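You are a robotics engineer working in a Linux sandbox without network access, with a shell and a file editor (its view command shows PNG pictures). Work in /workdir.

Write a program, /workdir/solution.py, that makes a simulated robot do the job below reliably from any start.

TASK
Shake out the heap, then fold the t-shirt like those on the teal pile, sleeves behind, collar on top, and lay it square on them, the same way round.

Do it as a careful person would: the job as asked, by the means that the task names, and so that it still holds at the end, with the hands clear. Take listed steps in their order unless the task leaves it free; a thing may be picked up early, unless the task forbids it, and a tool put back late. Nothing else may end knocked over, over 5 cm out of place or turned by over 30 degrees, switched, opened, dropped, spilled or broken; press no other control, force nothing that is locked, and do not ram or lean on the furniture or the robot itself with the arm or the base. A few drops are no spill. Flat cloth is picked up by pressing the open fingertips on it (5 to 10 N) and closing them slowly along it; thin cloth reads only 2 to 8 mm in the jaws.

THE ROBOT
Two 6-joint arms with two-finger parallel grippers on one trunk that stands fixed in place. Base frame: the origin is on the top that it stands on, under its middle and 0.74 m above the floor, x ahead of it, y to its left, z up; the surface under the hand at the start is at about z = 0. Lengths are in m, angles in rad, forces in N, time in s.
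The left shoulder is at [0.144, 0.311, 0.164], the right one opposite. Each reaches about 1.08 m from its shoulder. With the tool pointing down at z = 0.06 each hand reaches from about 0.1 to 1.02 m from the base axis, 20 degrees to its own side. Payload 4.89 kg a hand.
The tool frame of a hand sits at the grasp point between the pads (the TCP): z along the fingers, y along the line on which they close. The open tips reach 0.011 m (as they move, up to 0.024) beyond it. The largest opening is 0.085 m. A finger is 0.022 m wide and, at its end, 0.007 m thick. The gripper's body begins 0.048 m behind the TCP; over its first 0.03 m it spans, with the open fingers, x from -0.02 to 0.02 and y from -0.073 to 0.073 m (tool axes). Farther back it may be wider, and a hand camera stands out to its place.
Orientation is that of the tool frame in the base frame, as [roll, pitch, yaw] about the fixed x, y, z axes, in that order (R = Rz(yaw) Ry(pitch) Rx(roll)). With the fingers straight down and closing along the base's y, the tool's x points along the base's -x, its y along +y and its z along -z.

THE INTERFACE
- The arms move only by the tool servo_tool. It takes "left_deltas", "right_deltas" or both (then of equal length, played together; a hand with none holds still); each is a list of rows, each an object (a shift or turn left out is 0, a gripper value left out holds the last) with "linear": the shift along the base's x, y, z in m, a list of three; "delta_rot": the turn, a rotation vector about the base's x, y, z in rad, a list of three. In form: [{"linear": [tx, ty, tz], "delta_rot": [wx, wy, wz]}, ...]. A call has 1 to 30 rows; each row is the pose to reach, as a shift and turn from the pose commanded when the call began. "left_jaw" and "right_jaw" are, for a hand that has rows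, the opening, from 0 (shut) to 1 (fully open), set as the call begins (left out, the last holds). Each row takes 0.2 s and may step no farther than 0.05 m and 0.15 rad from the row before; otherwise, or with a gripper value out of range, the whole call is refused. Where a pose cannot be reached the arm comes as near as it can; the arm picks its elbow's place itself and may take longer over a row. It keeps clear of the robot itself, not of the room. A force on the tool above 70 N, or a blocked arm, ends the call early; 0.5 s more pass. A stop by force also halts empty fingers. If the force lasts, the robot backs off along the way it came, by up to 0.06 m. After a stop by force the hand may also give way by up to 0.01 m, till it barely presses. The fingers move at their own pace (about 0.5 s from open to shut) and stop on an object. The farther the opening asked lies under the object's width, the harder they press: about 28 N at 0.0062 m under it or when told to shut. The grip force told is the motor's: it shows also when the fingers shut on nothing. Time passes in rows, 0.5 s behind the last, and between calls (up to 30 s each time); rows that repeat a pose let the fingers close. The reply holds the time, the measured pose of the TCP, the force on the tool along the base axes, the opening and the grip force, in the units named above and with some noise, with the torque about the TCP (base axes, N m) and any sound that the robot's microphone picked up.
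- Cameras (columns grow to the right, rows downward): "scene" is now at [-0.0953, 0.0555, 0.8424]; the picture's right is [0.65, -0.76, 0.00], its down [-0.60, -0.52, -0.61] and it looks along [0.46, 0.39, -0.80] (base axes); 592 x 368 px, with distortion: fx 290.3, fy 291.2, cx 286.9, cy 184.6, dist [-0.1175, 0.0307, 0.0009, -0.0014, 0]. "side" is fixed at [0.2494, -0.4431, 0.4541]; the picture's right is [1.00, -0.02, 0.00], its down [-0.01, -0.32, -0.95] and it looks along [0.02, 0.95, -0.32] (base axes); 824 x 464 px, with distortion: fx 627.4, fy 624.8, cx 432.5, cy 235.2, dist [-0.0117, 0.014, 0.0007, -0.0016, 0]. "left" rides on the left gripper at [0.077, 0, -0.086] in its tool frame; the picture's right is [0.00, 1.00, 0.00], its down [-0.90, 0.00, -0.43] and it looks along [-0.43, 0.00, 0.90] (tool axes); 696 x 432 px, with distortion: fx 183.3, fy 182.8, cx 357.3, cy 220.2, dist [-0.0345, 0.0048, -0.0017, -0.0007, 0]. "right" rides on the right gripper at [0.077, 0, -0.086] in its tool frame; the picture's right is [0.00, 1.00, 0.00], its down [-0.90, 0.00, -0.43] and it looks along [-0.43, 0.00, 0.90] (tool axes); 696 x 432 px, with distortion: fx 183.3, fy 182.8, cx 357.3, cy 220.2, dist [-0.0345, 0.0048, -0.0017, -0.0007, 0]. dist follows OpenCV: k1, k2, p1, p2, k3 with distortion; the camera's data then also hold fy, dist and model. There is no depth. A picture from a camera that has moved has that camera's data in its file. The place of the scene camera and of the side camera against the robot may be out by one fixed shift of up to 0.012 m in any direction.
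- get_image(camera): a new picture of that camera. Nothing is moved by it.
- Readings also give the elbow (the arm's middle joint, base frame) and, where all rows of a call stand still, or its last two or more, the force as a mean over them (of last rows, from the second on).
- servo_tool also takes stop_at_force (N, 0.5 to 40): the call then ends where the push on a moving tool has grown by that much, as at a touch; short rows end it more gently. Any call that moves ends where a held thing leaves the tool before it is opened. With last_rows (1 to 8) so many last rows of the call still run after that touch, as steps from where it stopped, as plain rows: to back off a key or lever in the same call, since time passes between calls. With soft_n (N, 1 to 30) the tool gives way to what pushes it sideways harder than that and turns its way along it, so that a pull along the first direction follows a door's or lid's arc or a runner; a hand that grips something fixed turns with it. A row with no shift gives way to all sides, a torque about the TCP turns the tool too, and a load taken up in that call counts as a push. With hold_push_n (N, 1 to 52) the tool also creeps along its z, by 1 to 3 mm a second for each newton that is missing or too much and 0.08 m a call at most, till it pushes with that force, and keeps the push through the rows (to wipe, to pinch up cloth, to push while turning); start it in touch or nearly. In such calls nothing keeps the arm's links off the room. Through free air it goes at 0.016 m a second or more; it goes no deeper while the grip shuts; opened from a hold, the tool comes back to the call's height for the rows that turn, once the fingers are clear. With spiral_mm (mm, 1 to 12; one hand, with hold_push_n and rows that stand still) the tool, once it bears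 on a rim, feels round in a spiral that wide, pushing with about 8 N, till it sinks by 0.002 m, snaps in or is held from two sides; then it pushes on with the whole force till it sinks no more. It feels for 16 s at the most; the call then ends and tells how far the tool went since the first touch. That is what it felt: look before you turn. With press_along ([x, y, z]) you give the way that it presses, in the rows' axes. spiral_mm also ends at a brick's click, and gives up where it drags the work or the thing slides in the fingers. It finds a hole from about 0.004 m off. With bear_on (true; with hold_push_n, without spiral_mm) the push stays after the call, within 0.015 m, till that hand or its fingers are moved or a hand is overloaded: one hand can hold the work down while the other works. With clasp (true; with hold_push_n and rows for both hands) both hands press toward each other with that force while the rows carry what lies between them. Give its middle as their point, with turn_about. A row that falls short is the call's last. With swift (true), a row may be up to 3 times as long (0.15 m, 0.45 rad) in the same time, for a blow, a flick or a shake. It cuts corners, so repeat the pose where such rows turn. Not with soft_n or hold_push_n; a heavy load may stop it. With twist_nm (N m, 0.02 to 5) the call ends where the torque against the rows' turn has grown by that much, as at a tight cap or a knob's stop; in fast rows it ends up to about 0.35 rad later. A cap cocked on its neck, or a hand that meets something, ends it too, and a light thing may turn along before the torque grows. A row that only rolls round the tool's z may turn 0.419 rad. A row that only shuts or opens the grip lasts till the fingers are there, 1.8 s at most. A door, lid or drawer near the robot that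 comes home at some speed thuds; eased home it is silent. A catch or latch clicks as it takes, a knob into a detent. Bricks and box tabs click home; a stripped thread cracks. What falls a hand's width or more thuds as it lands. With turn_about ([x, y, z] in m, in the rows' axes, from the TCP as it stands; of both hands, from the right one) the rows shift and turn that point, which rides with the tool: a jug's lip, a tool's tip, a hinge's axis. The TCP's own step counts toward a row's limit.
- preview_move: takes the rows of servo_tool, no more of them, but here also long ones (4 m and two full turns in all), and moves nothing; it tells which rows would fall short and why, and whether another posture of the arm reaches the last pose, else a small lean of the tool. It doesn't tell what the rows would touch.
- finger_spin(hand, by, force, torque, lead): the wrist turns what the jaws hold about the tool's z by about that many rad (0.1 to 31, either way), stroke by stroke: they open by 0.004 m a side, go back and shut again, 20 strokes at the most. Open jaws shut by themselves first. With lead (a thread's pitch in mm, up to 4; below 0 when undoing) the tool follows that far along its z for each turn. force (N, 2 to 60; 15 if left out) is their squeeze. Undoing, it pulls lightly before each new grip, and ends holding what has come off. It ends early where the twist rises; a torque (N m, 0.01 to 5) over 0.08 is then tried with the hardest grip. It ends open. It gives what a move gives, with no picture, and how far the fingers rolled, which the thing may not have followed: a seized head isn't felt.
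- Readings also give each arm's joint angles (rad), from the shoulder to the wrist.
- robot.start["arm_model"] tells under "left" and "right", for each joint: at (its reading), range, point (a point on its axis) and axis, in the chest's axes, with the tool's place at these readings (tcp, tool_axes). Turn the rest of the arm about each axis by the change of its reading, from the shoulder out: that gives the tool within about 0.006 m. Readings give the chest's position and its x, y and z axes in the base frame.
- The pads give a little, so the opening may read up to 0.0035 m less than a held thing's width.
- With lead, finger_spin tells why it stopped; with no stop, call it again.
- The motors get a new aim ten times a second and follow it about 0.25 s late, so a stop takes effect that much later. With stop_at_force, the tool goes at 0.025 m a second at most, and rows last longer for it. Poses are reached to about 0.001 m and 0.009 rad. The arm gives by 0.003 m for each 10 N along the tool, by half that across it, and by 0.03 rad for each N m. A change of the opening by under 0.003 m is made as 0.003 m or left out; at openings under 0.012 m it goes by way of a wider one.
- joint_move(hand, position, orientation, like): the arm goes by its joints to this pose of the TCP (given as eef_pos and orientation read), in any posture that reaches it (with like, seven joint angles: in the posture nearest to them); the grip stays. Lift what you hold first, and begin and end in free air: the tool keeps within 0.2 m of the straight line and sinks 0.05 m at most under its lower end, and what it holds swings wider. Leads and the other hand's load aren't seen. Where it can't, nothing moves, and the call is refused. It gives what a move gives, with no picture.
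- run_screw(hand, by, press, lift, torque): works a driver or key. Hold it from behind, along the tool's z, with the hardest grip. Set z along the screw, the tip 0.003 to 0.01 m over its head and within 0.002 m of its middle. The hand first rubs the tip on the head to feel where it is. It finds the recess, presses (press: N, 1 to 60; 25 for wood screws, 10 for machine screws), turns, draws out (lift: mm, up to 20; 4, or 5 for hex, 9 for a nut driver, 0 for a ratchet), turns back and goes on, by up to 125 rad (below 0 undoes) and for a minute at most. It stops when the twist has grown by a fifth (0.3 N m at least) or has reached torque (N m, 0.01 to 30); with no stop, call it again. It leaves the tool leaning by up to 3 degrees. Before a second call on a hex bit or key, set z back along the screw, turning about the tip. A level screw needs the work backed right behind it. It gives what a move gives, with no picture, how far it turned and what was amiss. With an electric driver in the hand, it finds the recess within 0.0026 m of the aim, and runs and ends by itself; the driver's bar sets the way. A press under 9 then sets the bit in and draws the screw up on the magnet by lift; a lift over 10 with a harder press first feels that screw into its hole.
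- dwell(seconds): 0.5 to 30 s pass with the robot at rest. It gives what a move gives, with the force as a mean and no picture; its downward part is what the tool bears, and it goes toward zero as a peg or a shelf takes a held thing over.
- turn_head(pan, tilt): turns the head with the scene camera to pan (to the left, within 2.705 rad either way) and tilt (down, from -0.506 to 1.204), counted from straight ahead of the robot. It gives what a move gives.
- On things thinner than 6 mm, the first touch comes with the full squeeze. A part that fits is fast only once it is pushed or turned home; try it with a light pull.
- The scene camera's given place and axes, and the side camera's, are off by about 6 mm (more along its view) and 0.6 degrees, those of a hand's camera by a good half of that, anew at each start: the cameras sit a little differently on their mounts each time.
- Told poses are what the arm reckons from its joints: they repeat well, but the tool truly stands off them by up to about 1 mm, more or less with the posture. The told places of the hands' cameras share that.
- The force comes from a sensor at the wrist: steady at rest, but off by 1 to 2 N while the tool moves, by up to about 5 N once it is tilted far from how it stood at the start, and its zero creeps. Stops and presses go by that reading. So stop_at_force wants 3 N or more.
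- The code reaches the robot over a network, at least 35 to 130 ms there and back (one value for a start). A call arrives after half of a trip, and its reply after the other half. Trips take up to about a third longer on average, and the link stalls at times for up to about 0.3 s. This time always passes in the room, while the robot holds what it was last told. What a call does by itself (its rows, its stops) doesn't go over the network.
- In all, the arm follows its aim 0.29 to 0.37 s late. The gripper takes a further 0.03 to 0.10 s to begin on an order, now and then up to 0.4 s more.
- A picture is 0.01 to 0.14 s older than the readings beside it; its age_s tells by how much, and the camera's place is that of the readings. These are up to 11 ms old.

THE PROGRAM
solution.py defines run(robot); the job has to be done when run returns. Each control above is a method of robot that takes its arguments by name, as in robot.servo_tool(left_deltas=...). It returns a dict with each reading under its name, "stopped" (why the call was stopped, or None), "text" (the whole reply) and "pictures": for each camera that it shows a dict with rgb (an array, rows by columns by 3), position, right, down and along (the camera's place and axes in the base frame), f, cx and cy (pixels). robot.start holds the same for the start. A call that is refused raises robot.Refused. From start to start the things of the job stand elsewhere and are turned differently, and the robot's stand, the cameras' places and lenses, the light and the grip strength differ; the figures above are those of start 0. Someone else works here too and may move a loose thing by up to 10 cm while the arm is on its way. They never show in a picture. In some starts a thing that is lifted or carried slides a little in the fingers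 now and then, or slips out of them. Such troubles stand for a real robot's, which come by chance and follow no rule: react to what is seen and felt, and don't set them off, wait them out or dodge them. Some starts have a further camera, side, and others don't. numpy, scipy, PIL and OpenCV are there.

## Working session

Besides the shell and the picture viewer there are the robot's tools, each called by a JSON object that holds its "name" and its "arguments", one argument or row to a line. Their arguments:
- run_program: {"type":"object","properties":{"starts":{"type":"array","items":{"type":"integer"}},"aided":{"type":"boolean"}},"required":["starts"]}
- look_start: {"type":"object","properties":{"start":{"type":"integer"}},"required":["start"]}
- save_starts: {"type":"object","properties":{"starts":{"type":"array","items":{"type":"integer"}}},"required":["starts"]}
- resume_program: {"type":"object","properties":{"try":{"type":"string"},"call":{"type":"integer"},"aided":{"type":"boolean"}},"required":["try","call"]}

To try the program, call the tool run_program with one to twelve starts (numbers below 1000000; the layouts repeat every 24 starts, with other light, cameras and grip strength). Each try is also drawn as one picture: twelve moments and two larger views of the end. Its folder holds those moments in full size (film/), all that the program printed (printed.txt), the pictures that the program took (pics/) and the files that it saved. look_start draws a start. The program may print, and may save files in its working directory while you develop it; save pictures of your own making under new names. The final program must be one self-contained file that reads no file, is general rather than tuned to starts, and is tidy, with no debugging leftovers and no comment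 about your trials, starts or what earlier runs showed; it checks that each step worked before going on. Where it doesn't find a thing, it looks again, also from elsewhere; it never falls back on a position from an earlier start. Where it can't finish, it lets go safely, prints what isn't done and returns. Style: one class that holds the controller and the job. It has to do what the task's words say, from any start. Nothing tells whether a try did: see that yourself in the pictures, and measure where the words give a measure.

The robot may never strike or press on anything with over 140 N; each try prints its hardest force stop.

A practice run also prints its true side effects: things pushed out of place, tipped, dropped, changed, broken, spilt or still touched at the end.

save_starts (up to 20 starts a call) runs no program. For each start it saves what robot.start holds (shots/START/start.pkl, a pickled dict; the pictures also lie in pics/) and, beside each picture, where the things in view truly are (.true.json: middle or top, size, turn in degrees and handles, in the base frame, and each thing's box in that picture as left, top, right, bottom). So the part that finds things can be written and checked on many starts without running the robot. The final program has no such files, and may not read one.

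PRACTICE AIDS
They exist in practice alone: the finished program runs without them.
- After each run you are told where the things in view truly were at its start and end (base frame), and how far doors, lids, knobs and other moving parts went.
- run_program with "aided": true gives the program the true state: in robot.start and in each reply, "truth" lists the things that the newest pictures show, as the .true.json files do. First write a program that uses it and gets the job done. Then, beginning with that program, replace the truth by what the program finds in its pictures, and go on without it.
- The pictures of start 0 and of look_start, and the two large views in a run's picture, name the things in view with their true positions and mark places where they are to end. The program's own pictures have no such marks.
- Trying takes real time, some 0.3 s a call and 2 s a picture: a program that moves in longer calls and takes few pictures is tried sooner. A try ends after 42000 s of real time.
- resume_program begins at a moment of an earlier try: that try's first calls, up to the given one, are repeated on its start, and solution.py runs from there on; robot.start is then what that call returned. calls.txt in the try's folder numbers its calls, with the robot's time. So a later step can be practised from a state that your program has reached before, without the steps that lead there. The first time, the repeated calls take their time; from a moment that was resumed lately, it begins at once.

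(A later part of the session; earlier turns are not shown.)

View /workdir/view/a.png

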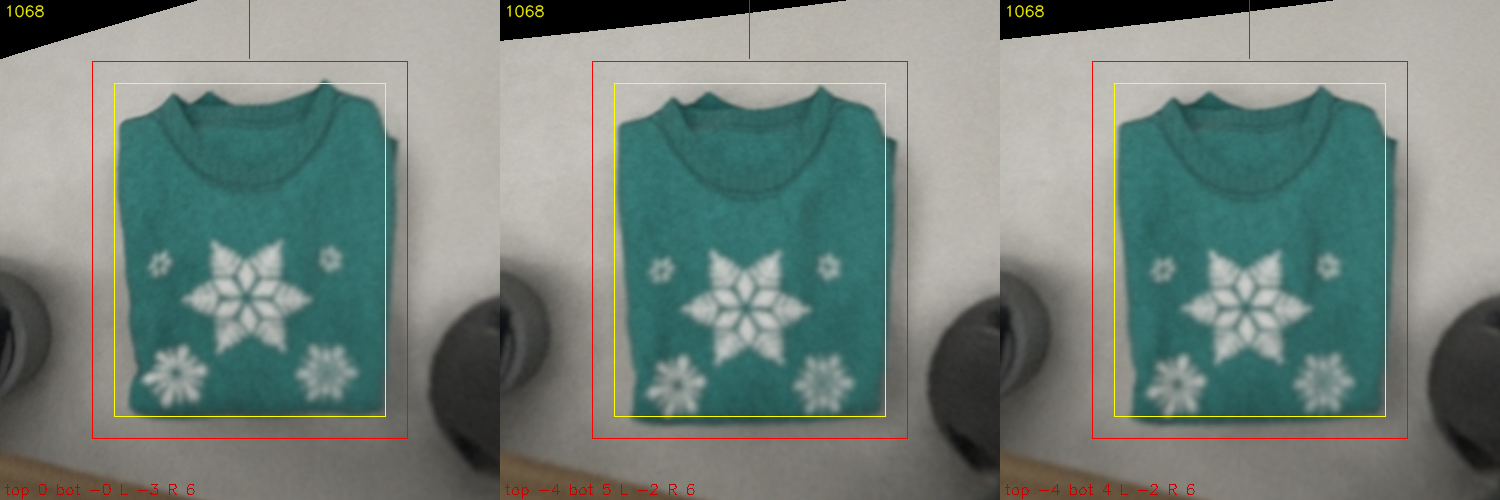

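```bash
cd /workdir && ls && wc -l src/*.py && cat /tmp/x1.py && cat tools/res.py
```

```text
old
pics
runs
shots
solution.py
src
start0
tools
view
  190 src/a_model.py
  358 src/b_see.py
  206 src/c_move.py
  263 src/d_plan.py
  240 src/e_job.py
   82 src/z_dev.py
    3 src/zz_var.py
 1342 total
def nudge(s, at, shift, force=3.0, jaw=1.0, across=True, turn=0.0):
    pile = s.pile; ax = s.axes(pile['heading']); at = pile['centre'] + np.array(at) @ ax; shift = np.r_[np.array(shift) @ ax, 0]
    best = []
    for hand in HANDS:
        for yaw in pile['heading'] + np.pi * (np.arange(-2, 3) + 0.5 * (not across)):
            for pitch in (-0.3, 0, 0.3):
                p = np.r_[at, pile['top'] + 0.045, yaw, pitch * s.unit(yaw)]
                way = np.array([p + HOVER, p - [0, 0, 0.03, 0, 0, 0], p + np.r_[shift, 0, 0, 0]])
                sl, sp = s.slack(hand, way)
                best.append((s.strain(sl).sum() + s.strain(s.apart(sp, s.arm(OTHER[hand], HOME[OTHER[hand]])[1])).sum() + abs(pitch) + 0.1 * s.duration(s.pose(hand), p), hand, tuple(p)))
    cost, hand, p = min(best); p = np.array(p); log('NUDGE', cost, hand, p)
    s.travel({hand: p + HOVER, OTHER[hand]: HOME[OTHER[hand]]}, {hand: jaw})
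    s.play({hand: [p - [0, 0, 0.012, 0, 0, 0]]})
    s.call('servo_tool', stop_at_force=force, **{hand + '_deltas': [{'linear': [0, 0, -0.004 * k]} for k in range(1, 11)]})
    s.picture(hand)
    if np.any(shift):
        s.call('servo_tool', hold_push_n=force, press_along=[0, 0, -1], **{hand + '_deltas': [{'linear': (shift * k / 4).tolist(), 'delta_rot': [0, 0, turn * k / 4]} for k in range(1, 5)]})
        s.picture(hand)
    s.play({hand: [s.pose(hand) + HOVER]})
def run(robot):
    s = restore(robot, '034_start1068'); s.step = 'check'
    try:
        for a, k in [(((0.055, 0.012), (0, -0.024)), dict(turn=-0.14)), (((-0.08, 0), (-0.012, 0)), {}), (((-0.01, 0), (0, 0)), dict(force=6.0))]:
            s.step = 'nudge'; nudge(s, *a, **k); s.step = 'check'; s.see_top()
    except Exception: print(traceback.format_exc())
import glob, re
def restore(robot, d):
    LIMIT.clear(); spy = Spy(robot)
    spy.start = dict(robot.dwell(seconds=0.5), pictures={h: robot.get_image(camera=h)['pictures'][h] for h in HANDS})
    s = Dev(spy); s.extra = False; d = '/workdir/runs/' + d; ld = lambda f: pickle.load(open(f, 'rb'))[0]
    st = [f for f in sorted(glob.glob(d + '/state_*.st')) if int(f[-6:-3]) <= s.state['t']]
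    if st: s.__dict__.update(pickle.load(open(st[-1], 'rb'))); return s
    s.table = s.find_table([ld(f) for f in sorted(glob.glob(d + '/0[0-2]_survey_scene.pkl'))])
    line = [l for l in open(d + '/log.txt') if l.startswith('MOUNTS')][-1]
    s.mounts = {h: np.array(eval(x)) / 1000 for h, x in zip(HANDS, re.findall(r'array\((\[[^\]]+\])\)', line))}
    first = ld(d + '/05_survey_look.pkl'); hand = min(HANDS, key=lambda h: abs(spy.start['pictures'][h]['f'] - first['f']) + 0.0001 * (h != FIRST))
    s.pile = dict(ld(sorted(glob.glob(d + '/*_look.pkl'))[-1])['pile'], picture=s.remount(first, s.mounts[hand]))
    return s
FIRST = 'right'
```

```bash
cd /workdir && cat src/a_model.py src/e_job.py
```

```text
"""Shakes out a t-shirt, folds it like those on the pile and lays it square on them."""
from contextlib import suppress
from functools import partial

import cv2
import numpy as np
from scipy import ndimage, optimize, stats
from scipy.spatial.transform import Rotation

HANDS = ("left", "right")
OTHER = {"left": "right", "right": "left"}
SIDE = {"left": 1.0, "right": -1.0}
SHOULDER = np.array([0.06, 0.42, 0.164])    # where the left arm's first two axes meet
HOME = {hand: np.array([0.42, 0.45 * SIDE[hand], 0.4, 0, 0, 0]) for hand in HANDS}
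TIP = 0.024                                 # from the TCP to the shut fingertips
HOVER = np.array([0, 0, 0.085, 0, 0, 0])    # from a pinch to the pose that it is approached from
CELL = 0.002                                # grid of the plan views
WIDTH = 0.315                               # the shirt's body lying flat
PACKET = 0.03                               # thickness of the folded shirt
INSET = 0.019                               # from an edge of the cloth to its pinch
TOUCH = -0.002                              # height of the tips' pose where open fingers bear on cloth
FOOTINGS = (((0.06, 0.42), 0.075), ((0.06, -0.42), 0.075), ((0.0, 0.0), 0.06))  # the robot on the table
BEND = np.array([0.012, 0.005])             # cloth that a side fold takes up at the sleeve and at the hem
NARROWER = np.array([0.003, 0.027])         # than the pile there: folds spring open, and the hem must lie hidden
DRAG = 0.017                                # about how far shutting fingers draw the shirt toward them
SWERVE = 0.08                               # turn of a held packet for each rad that one hand leans ahead of the other

# Half of the flat shirt's outline, as (distance from the collar, distance from the centre line).
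PATTERN = np.array([(0.008, 0), (0, 0.047), (0.115, 0.255), (0.185, 0.205), (0.175, 0.157), (0.44, 0.157), (0.44, 0)])

# How the shirt hangs from two hands, as (distance between them when it is taut, length that hangs down).
BY_CUFFS, BY_CORNERS, BY_SHOULDERS = (0.39, 0.34), (0.3, 0.44), (0.13, 0.44)

# Ways up and down for hanging cloth, as (distance along the way, height).
LIFT_BY_HEM = ((0, TOUCH), (0.05, 0.16), (0.11, 0.33), (0.15, 0.49))
LIFT_BY_FOLD = ((0, TOUCH), (0.035, 0.08), (0.1, 0.16), (0.17, 0.245), (0.18, 0.32))
LAY_BY_HEM = ((-0.47, 0.49), (-0.47, 0.43), (-0.33, 0.27), (-0.235, 0.185), (-0.14, 0.10), (-0.04, 0.03), (0, 0.012))
LAY_BY_FOLD = ((-0.223, 0.28), (-0.218, 0.215), (-0.166, 0.158), (-0.1, 0.099), (-0.042, 0.061), (0, 0.04))

# Spots of the print on a folded shirt, from its middle toward the collar and to the left.
PRINT_SPOTS = np.array([(-0.03, 0), (-0.075, 0.045), (-0.075, -0.045), (-0.01, 0.045), (-0.01, -0.045)])


class ShirtFolder:
    """A hand's pose is [x, y, z, yaw, lean_x, lean_y]: the place of its fingertips, its turn
    about the vertical, and the direction and angle in which the wrist leans over."""

    def __init__(self, robot):
        self.robot = robot
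        self.state = robot.start
        self.table = None
        self.pile = None
        self.mounts = {}
        self.place = None       # where the shirt is folded, as (middle, heading of its hem)
        self.shirt = None       # where it should lie now, in the same form
        self.paths = None       # of the hands, while they hold cloth

    # ---------------------------------------------------------------- geometry

    @staticmethod
    def unit(angle):
        return np.stack([np.cos(angle), np.sin(angle)], -1)

    @staticmethod
    def angle(vector):
        return np.arctan2(vector[..., 1], vector[..., 0])

    @staticmethod
    def wrap(angle):
        return (angle + np.pi) % (2 * np.pi) - np.pi

    def axes(self, heading):
        """Rows: the direction of a heading and the direction to its left."""
        return np.stack([self.unit(heading), self.unit(heading + np.pi / 2)], -2)

    @staticmethod
    def to_segment(points, a, b):
        a, d = np.asarray(a, float), np.subtract(b, a)
        t = np.clip(((points - a) * d).sum(-1) / (d * d).sum(-1), 0, 1)
        return np.linalg.norm(points - a - t[..., None] * d, axis=-1)

    def to_box(self, points, box):
        """Distance in plan from a box (centre, heading, size); negative inside."""
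        d = np.abs((points[..., :2] - box["centre"]) @ self.axes(box["heading"]).T) - box["size"] / 2
        return np.linalg.norm(np.maximum(d, 0), axis=-1) + np.minimum(d.max(-1), 0)

    # ---------------------------------------------------------------- model of the robot

    @staticmethod
    def frame(poses):
        """TCP and tool axes (as columns) of poses."""
        flat = poses.reshape(-1, 6)
        c, s, o = np.cos(flat[:, 3]), np.sin(flat[:, 3]), np.zeros(len(flat))
        upright = np.stack([-c, -s, o, -s, c, o, o, o, o - 1], -1).reshape(-1, 3, 3)
        lean = Rotation.from_rotvec(np.stack([-flat[:, 5], flat[:, 4], o], -1)).as_matrix()
        rot = (lean @ upright).reshape(poses.shape[:-1] + (3, 3))
        return poses[..., :3] - TIP * rot[..., 2], rot

    def pose(self, hand):
        rot = Rotation.from_euler("xyz", self.state[hand + "_orientation"]).as_matrix()
        up = -rot[:, 2]
        lean = up[:2] / np.sinc(np.arccos(min(up[2], 1.0)) / np.pi)
        upright = Rotation.from_rotvec([lean[1], -lean[0], 0]).as_matrix() @ rot
        joints = self.state[hand + "_joint angles"]
        near = SIDE[hand] * (joints[-1] - joints[0])
        yaw = near + self.wrap(self.angle(-upright[:2, 0]) - near)
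        return np.r_[self.state[hand + "_eef_pos"] + TIP * rot[:, 2], yaw, lean]

    RADII = np.array([0.062] * 2 + [0.05] * 4 + [0.062] * 3 + [0.042] * 4 + [0.045] * 8
                     + [0.032, 0.032, 0.028, 0.028, 0.025, 0.02, 0.02], "f4")

    def arm(self, hand, poses):
        """Joint angles, the wrist's distance from the base axis, and spheres that fill the arm:
        0-1 shoulder, 2-5 upper arm, 6-8 elbow, 9-12 forearm, 13-16 wrist, 17-27 hand."""
        mirror = np.array([1, SIDE[hand], 1])
        tcp, rot = self.frame(poses)
        tcp, x, y, z = tcp * mirror, rot[..., 0] * mirror, rot[..., 1] * mirror * SIDE[hand], rot[..., 2] * mirror
        wrist = tcp - 0.242 * z
        radius = np.linalg.norm((wrist - SHOULDER)[..., :2], axis=-1)
        azimuth = self.angle(wrist - SHOULDER) + np.arcsin(np.minimum(0.134 / radius, 1))
        u = np.stack([np.cos(azimuth), np.sin(azimuth), 0 * azimuth], -1)
        v = np.stack([-u[..., 1], u[..., 0], u[..., 2]], -1)
        a = np.cross(z, v)
        a /= np.maximum(np.linalg.norm(a, axis=-1, keepdims=True), 1e-6)
        joint = wrist - 0.1 * a
        out, rise = ((joint - SHOULDER) * u).sum(-1), joint[..., 2] - SHOULDER[2]
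        stretch = np.hypot(out, rise)
        q3 = np.arccos(np.clip((stretch ** 2 - 0.425 ** 2 - 0.392 ** 2) / (2 * 0.425 * 0.392), -1, 1))
        q2 = np.arctan2(out, rise) - np.arctan2(0.392 * np.sin(q3), 0.425 + 0.392 * np.cos(q3))
        q5 = np.arccos(np.clip((z * v).sum(-1), -1, 1))
        near = SIDE[hand] * poses[..., 3] - azimuth
        q6 = near + self.wrap(np.arctan2(-(a * y).sum(-1), -(a * x).sum(-1)) - near)
        upper = 0.425 * (np.sin(q2)[..., None] * u + np.cos(q2)[..., None] * [0, 0, 1])
        elbow, knuckle = SHOULDER + upper, joint + 0.134 * v
        spheres = [SHOULDER - k * v for k in (0.08, 0.145)]
        spheres += [SHOULDER + k * upper - 0.138 * v for k in (0.2, 0.4, 0.6, 0.8)]
        spheres += [elbow - k * v for k in (0.145, 0.08, 0.02)]
        spheres += [elbow + k * (knuckle - elbow) - 0.007 * v for k in (0.2, 0.4, 0.6, 0.8)]
        spheres += [knuckle - k * v for k in (-0.01, 0.06)] + [joint + k * a for k in (-0.015, 0.045)]
        spheres += [tcp - k * z for k in (0.255, 0.2, 0.15, 0.105)]
        spheres += [tcp - 0.07 * z + k * y for k in (-0.035, 0.035)]
        spheres += [tcp - 0.097 * z + 0.078 * x + k * y for k in (-0.012, 0.012)] + [tcp - 0.1 * z - 0.05 * x]
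        spheres += [tcp - 0.025 * z + k * y for k in (-0.04, 0.04)]
        joints = {"q1": -azimuth, "q2": q2, "q3": q3, "q5": q5, "q6": q6, "radius": radius, "stretch": stretch}
        return joints, np.stack(spheres, -2) * mirror

    def gap(self, first, a, second, b):
        """Least gap between the spheres a of one set and the spheres b of another."""
        p, q = first[..., a, :], second[..., b, :]
        square = (p * p).sum(-1)[..., :, None] + (q * q).sum(-1)[..., None, :] - 2 * p @ np.swapaxes(q, -1, -2)
        return (np.sqrt(np.maximum(square, 0)) - self.RADII[a, None] - self.RADII[b]).min((-1, -2))

    def slack(self, hand, poses):
        """How far poses keep from the arm's limits, the robot's body and the room; and the spheres."""
        q, s = self.arm(hand, poses)
        r, part = self.RADII, np.s_
        base = np.array([[0.06, 0.42 * SIDE[hand], 0], [0.06, 0.42 * SIDE[hand], 0.17]])
        limits = [0.2 * (2.9 - abs(q["q1"])), 0.2 * (q["q2"] + 1.55), 0.2 * (2.76 - q["q3"]),
                  0.1 * (1.3 - abs(q["q5"] - np.pi / 2)), 0.2 * (3.0 - abs(q["q6"])),
                  q["radius"] - 0.16, 0.812 - q["stretch"],
                  (self.to_segment(s[..., 13:, :], *base) - r[13:]).min(-1) - 0.105,
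                  self.gap(s, part[17:], s, part[:2]) - 0.025, self.gap(s, part[17:], s, part[2:6]) - 0.07,
                  self.gap(s, part[13:17], s, part[:6]) - 0.034,
                  (self.to_segment(s, [0.008, 0, 0], [-0.17, 0, 0.83]) - r).min(-1) - 0.035,
                  (self.to_segment(s[..., 13:, :], [-0.03, 0, 0.06], [0.03, 0, 0.06]) - r[13:]).min(-1) - 0.045,
                  (s[..., 9:26, 2] - r[9:26]).min(-1) + 0.003]
        hanging = s[..., :9, :] - poses[..., None, :3]
        hanging[..., 2] = np.maximum(hanging[..., 2], 0)
        limits.append((np.linalg.norm(hanging, axis=-1) - r[:9]).min(-1) - 0.03)
        if self.table:
            for normal, offset, wall in self.table:
                beyond = s[..., :2] @ normal + r - offset
                room = -0.015 - beyond if wall else np.maximum(0.18 - beyond, s[..., 2] - r - 0.33)
                limits.append(room[..., 6:].min(-1))
        if self.pile:
            over = s[..., 13:26, 2] - self.pile["top"]
            beside = np.maximum(self.to_box(s[..., 13:26, :], self.pile), 0)
            limits.append((np.hypot(beside, np.maximum(over, 0)) - r[13:26]).min(-1) - 0.005)
            limits.append(np.maximum(self.to_box(poses, self.pile) - 0.04, 5 * (poses[..., 2] - self.pile["top"]) + 0.04))
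        return np.min(limits, 0), s

    def apart(self, first, second):
        """The same for the two arms against each other."""
        return np.min([self.gap(first, np.s_[:21], second, np.s_[:]) - 0.034, self.gap(first, np.s_[21:], second, np.s_[:21]) - 0.034,
                       2 * self.gap(first, np.s_[21:], second, np.s_[21:]) - 0.016], 0)

    @staticmethod
    def strain(slack):
        """Cost of a slack: small in the last 2.5 cm, steep beyond the limit."""
        return 0.5 * np.clip(1 - slack / 0.025, 0, 1) ** 2 + np.where(slack < 0, 3 - 400 * slack, 0)

    # ---------------------------------------------------------------- the job

    def look_round(self):
        """Pictures of the whole table from the head, with the arms out of the way."""
        self.travel(HOME)
        pictures = []
        for pan in np.array([0.9, 0, -0.9]) * np.copysign(1, self.state["head pan, tilt"][0]):
            self.call("turn_head", pan=float(pan), tilt=1.1)
            pictures.append(self.picture("scene"))
        self.call("turn_head", pan=0.0, tilt=1.05)
        return pictures

    def survey(self):
        """Finds the table, the pile and the heap, and chooses where to fold."""
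        for hand in HANDS:
            self.face_forward(hand)
        pictures = self.look_round()
        self.table = self.find_table(pictures)
        things = self.find_things(pictures + [self.picture(hand) for hand in HANDS])
        if len(things) < 2:
            raise RuntimeError("the heap and the pile were not both found")
        self.calibrate(things[0])
        self.shirt, self.place = (things[1], self.pile["heading"] + np.pi), self.folding_place()

    def find_pile(self, centre):
        """Measures the pile from above, unless its print shows that it has not moved; gives the hand that saw it."""
        for height in (0.36, 0.46, 0.54):
            hand = self.look(centre, centre + self.ring((0.08, 0.42 * height), 16), height)
            picture, top = self.picture(hand), self.pile["top"] if self.pile else 0.04
            pile = self.pile if self.pile and self.shows_print(picture, top, 0.005) else self.measure_pile(picture, centre, top)
            if pile:
                self.pile = pile
                return hand
        raise RuntimeError("the pile could not be made out")

    def calibrate(self, centre):
        """Looks at the pile from several sides with both hands, to learn its height and how the cameras sit."""
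        for _ in range(2):
            first = self.find_pile(centre)
            centre, views = self.pile["centre"], [(first, self.pile["picture"])]
            for hand, count in ((first, 2), (OTHER[first], 3)):
                yaws = [self.pose(hand)[3]] if hand == first else []
                for shift in self.ring((0.1,), count)[1:]:
                    self.look(centre + shift, centre + self.ring((0.06, 0.12), 8), 0.36, 0.15, [hand], yaws)
                    yaws.append(self.pose(hand)[3])
                    views.append((hand, self.picture(hand)))
            fit = self.fit_mounts(views)
            if fit:
                self.mounts, top = fit
                self.pile = self.measure_pile(self.remount(views[0][1], self.mounts[first]), centre, top) or self.pile
                return

    def see_shirt(self, size, height, z=0.004):
        """Looks down on the shirt, expected within a box of that size; again where a part is out of sight."""
        spots = np.array([(a, b) for a in np.linspace(-0.5, 0.5, 5) for b in np.linspace(-0.5, 0.5, 5) if abs(a * b) < 0.2])
        centre, pictures = self.shirt[0], []
        spots = spots * size @ self.axes(self.shirt[1])
        for attempt in range(3):
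            pictures.append(self.picture(self.look(centre, centre + spots, height + 0.03 * attempt, 0.15)))
            shape = self.outline(pictures, centre, z)
            if not shape:
                things = [thing for thing in self.find_things(self.look_round()) if self.to_box(thing, self.pile) > 0]
                centre = things[0] if things else self.pile["centre"]
            elif len(shape["cut"]) > 20 and attempt < 2:
                centre = shape["points"].mean(0)
                spots = (shape["cut"][::len(shape["cut"]) // 6, None] + self.ring((0.035,), 4)).reshape(-1, 2) - centre
            else:
                return shape
        raise RuntimeError("the shirt was not found")

    def take(self, plan, shape):
        """Pinches the cloth as a plan begins; gives the head's picture from just before."""
        cost, paths = plan
        if cost > 80:
            raise RuntimeError("the cloth lies out of the hands' reach")
        middle = shape["points"].mean(0)
        self.travel({hand: path[0] for hand, path in paths.items()}, dict.fromkeys(HANDS, 0.7))
        self.paths, before = paths, self.picture("scene")
        self.pinch({hand: path[1] for hand, path in paths.items()},
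                   {hand: self.unit(self.angle(middle - path[1, :2])) for hand, path in paths.items()})
        return before

    def shake_out(self, shape, corners, hang, level=0.0):
        """Takes the shirt by two corners, shakes it open and lays it down with its free end trailing."""
        corners = sorted(corners, key=lambda corner: corner[0] @ self.unit(self.shirt[1] + np.pi / 2))
        plan = partial(self.plan_shake, corners, level, hang)
        place = self.staging_place(plan, hang[1], self.angle(corners[0][0] - corners[1][0]) + np.pi / 2)
        self.take(plan(place), shape)
        self.carry(2, -7)
        self.shirt = place
        self.draw_taut(-8)
        jerk = np.r_[-0.04 * self.unit(place[1]), -0.06, 0, 0, 0]
        self.play({hand: [path[-7] + k * jerk for k in (1, 1, 0, 0) * 3 + (0, 0)] for hand, path in self.paths.items()},
                  step=0.1, swift=True)
        self.carry(-6, -2)
        self.release()

    def turn_over(self, shape, outward):
        """Takes the shirt by its hem and lays it flat on its other face: at the folding place, if that is its front."""
        for _ in range(2):
            points = np.array([point for point, _ in self.find_corners(shape, outward)])
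            outward = self.angle(points[0] - points[1]) - np.pi / 2
        plan, place = partial(self.plan_hem, points, outward), self.place
        if shape["print"] < 0.0012 or plan(place)[0] > 30:
            place = self.staging_place(plan, BY_CORNERS[1], outward + np.pi)
        self.take(plan(place), shape)
        self.carry(2, -2)
        self.shirt = place
        self.release()

    def lies_ready(self, shape, heading):
        """Whether the shirt lies on its front at the folding place, its trunk flat and both sleeves out."""
        astray = np.linalg.norm(shape["points"].mean(0) - self.place[0]) + 0.3 * abs(self.wrap(heading - self.place[1]))
        if astray > 0.2 or shape["print"] > 0.0007 or np.ptp(shape["points"] @ self.unit(heading)) < 0.38:
            return False
        middle, heading, length = self.centre_line(shape, heading)
        amiss, sleeve = self.flatness(shape, middle - length / 2 * self.unit(heading), heading)
        return amiss < 0.003 and sleeve > 0.18

    def spread_out(self):
        """Shakes and turns the shirt until it lies ready to be folded; gives its outline."""
        shakes = 0
        for attempt in range(12):
            shape = self.see_shirt(*(((0.5, 0.54), 0.49) if attempt else ((0.32, 0.32), 0.42)))
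            heading, likeness = self.find_hem(shape, self.shirt[1])
            if likeness < 0.945:
                corners, hang = (self.find_corners(shape, self.shirt[1]), BY_CORNERS) if shakes % 2 else (self.find_cuffs(shape), BY_CUFFS)
                self.shake_out(shape, corners, hang)
                shakes += 1
            elif not self.lies_ready(shape, heading):
                self.turn_over(shape, heading)
            else:
                self.shirt = self.centre_line(shape, heading)[:2]
                return shape
        raise RuntimeError("the shirt could not be laid flat")

    def fold_side(self, sign):
        """Folds a side with its sleeve over the back: the first from the spread shirt, the second in line with the first."""
        shape = self.spread_out() if sign > 0 else self.see_shirt((0.48, 0.5), 0.47)
        (middle, heading), widths = self.shirt, self.pile["size"][1] - NARROWER
        points = np.array([self.outermost(shape, heading + sign * (np.pi / 2 + 0.25), 0.017),
                           self.outermost(shape, heading + sign * np.pi / 4)])
        edge = widths / 2 - 0.002
        if sign < 0:
            self.expect(shape, heading, (0.39, 0.26), (0.47, 0.385), "the first side is not folded in")
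            edge = self.fold_edge(shape, middle, heading, (points - middle) @ self.unit(heading))
        before = self.take(self.plan_side(points, middle, heading, sign, DRAG + widths - edge), shape)
        drift, out = self.drift(before, self.picture("scene"), sign), self.unit(heading + sign * np.pi / 2)
        for path in self.paths.values():
            inward = (path[1, :2] - path[:, :2]) @ out
            more = np.clip(np.polyval(drift, (path[1, :2] - middle) @ self.unit(heading)), -DRAG, DRAG)
            path[:, :2] += np.outer(2 * more * np.minimum(inward / inward[-3], 1), out)
        self.carry(2, -2)
        self.release()

    def expect(self, shape, heading, least, most, trouble):
        """Makes sure that an outline measures as it should along a heading and across it."""
        size = np.ptp(shape["points"] @ self.axes(heading).T, axis=0)
        if (size < least).any() or (size > most).any():
            raise RuntimeError(trouble)

    def halve(self):
        """Folds the hem over onto the shoulders."""
        shape = self.see_shirt((0.5, 0.26), 0.44, 0.008)
        strip, (length, width) = self.fit_box(shape["points"], self.shirt[1], (0.15, 0.9)), self.pile["size"]
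        self.expect(shape, strip["heading"], (0.39, width - 0.035), (0.47, width + 0.035), "the sides are not folded in")
        points, ahead = self.find_end(shape, strip), self.unit(strip["heading"])
        fold = strip["centre"] + (length + 0.031 - strip["size"][0] / 2) * ahead
        self.take(self.plan_halve(points, strip["heading"] + np.pi, 2 * (points[0] - fold) @ ahead), shape)
        self.carry(2, -2)
        self.release()
        self.shirt = fold - length / 2 * ahead, strip["heading"]

    def stack(self):
        """Lays the packet on the pile, collar over collar."""
        self.find_pile(self.pile["centre"])
        shape = self.see_shirt((0.3, 0.26), 0.38, 0.012)
        packet = self.fit_box(shape["points"], self.shirt[1], (0.25, 0.88))
        self.expect(shape, packet["heading"], self.pile["size"] - 0.04, self.pile["size"] + 0.04, "the shirt is not folded to size")
        self.take(self.plan_stack(self.find_end(shape, packet), packet["heading"] + np.pi, np.linspace(-0.05, 0.1, 7)), shape)
        hang = -1 - len(LAY_BY_FOLD)
        self.carry(2, hang)
        self.call("dwell", seconds=0.5)
        self.shirt = self.pile["centre"], self.pile["heading"] + np.pi
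        self.carry(hang, -2)
        self.release(0.35)

    def see_top(self):
        """Looks down on the pile with the shirt on it; gives the picture and their outline."""
        centre = self.pile["centre"]
        picture = self.picture(self.look(centre, centre + self.ring((0.07, 0.13, 0.17), 12), 0.38))
        grid, colours, seen = self.plan_view(picture, centre, 0.3, self.pile["top"] + PACKET / 2)
        blobs = self.blobs(grid, ndimage.binary_opening(self.teal(colours, seen)), 0.02)
        if not blobs:
            raise RuntimeError("the pile could not be made out")
        return picture, self.shape(grid, ndimage.binary_fill_holes(blobs[0]))

    def check(self):
        """Makes sure that the shirt keeps to the pile's edges and shows its print where the pile did."""
        picture, shape = self.see_top()
        if self.to_box(shape["points"], self.pile).max() > 0.021:
            raise RuntimeError("the shirt sticks out over the pile")
        if not self.shows_print(picture, self.pile["top"] + PACKET, 0.025):
            raise RuntimeError("the shirt does not lie smooth and square on the pile")

    def take_off(self):
        """Takes the shirt off the pile by its shoulders, if it lies there, and shakes it out."""
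        if self.to_box(self.shirt[0], self.pile) < 0:
            picture, shape = self.see_top()
            if not self.outline([picture], self.pile["centre"], 0.004):
                corners = [(point, self.pile["heading"]) for point in self.find_end(shape, self.pile)]
                self.shake_out(shape, corners, BY_SHOULDERS, self.pile["top"] + 0.008)

    def attempt(self, *steps):
        """Takes steps in turn, each a second time if it fails; gives the trouble that remains, if any."""
        for step in steps:
            for last in (False, True):
                try:
                    step()
                    break
                except (RuntimeError, ValueError, IndexError, self.robot.Refused) as trouble:
                    self.let_go()
                    if last:
                        return trouble
        return None

    def do_job(self):
        trouble = self.attempt(self.survey)
        if not trouble:
            for _ in range(4):
                trouble = self.attempt(self.take_off, partial(self.fold_side, 1), partial(self.fold_side, -1),
                                       self.halve, self.stack, self.check)
                if not trouble:
                    return
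        print("The shirt is not neatly folded on the pile:", trouble)


def run(robot):
    ShirtFolder(robot).do_job()
```

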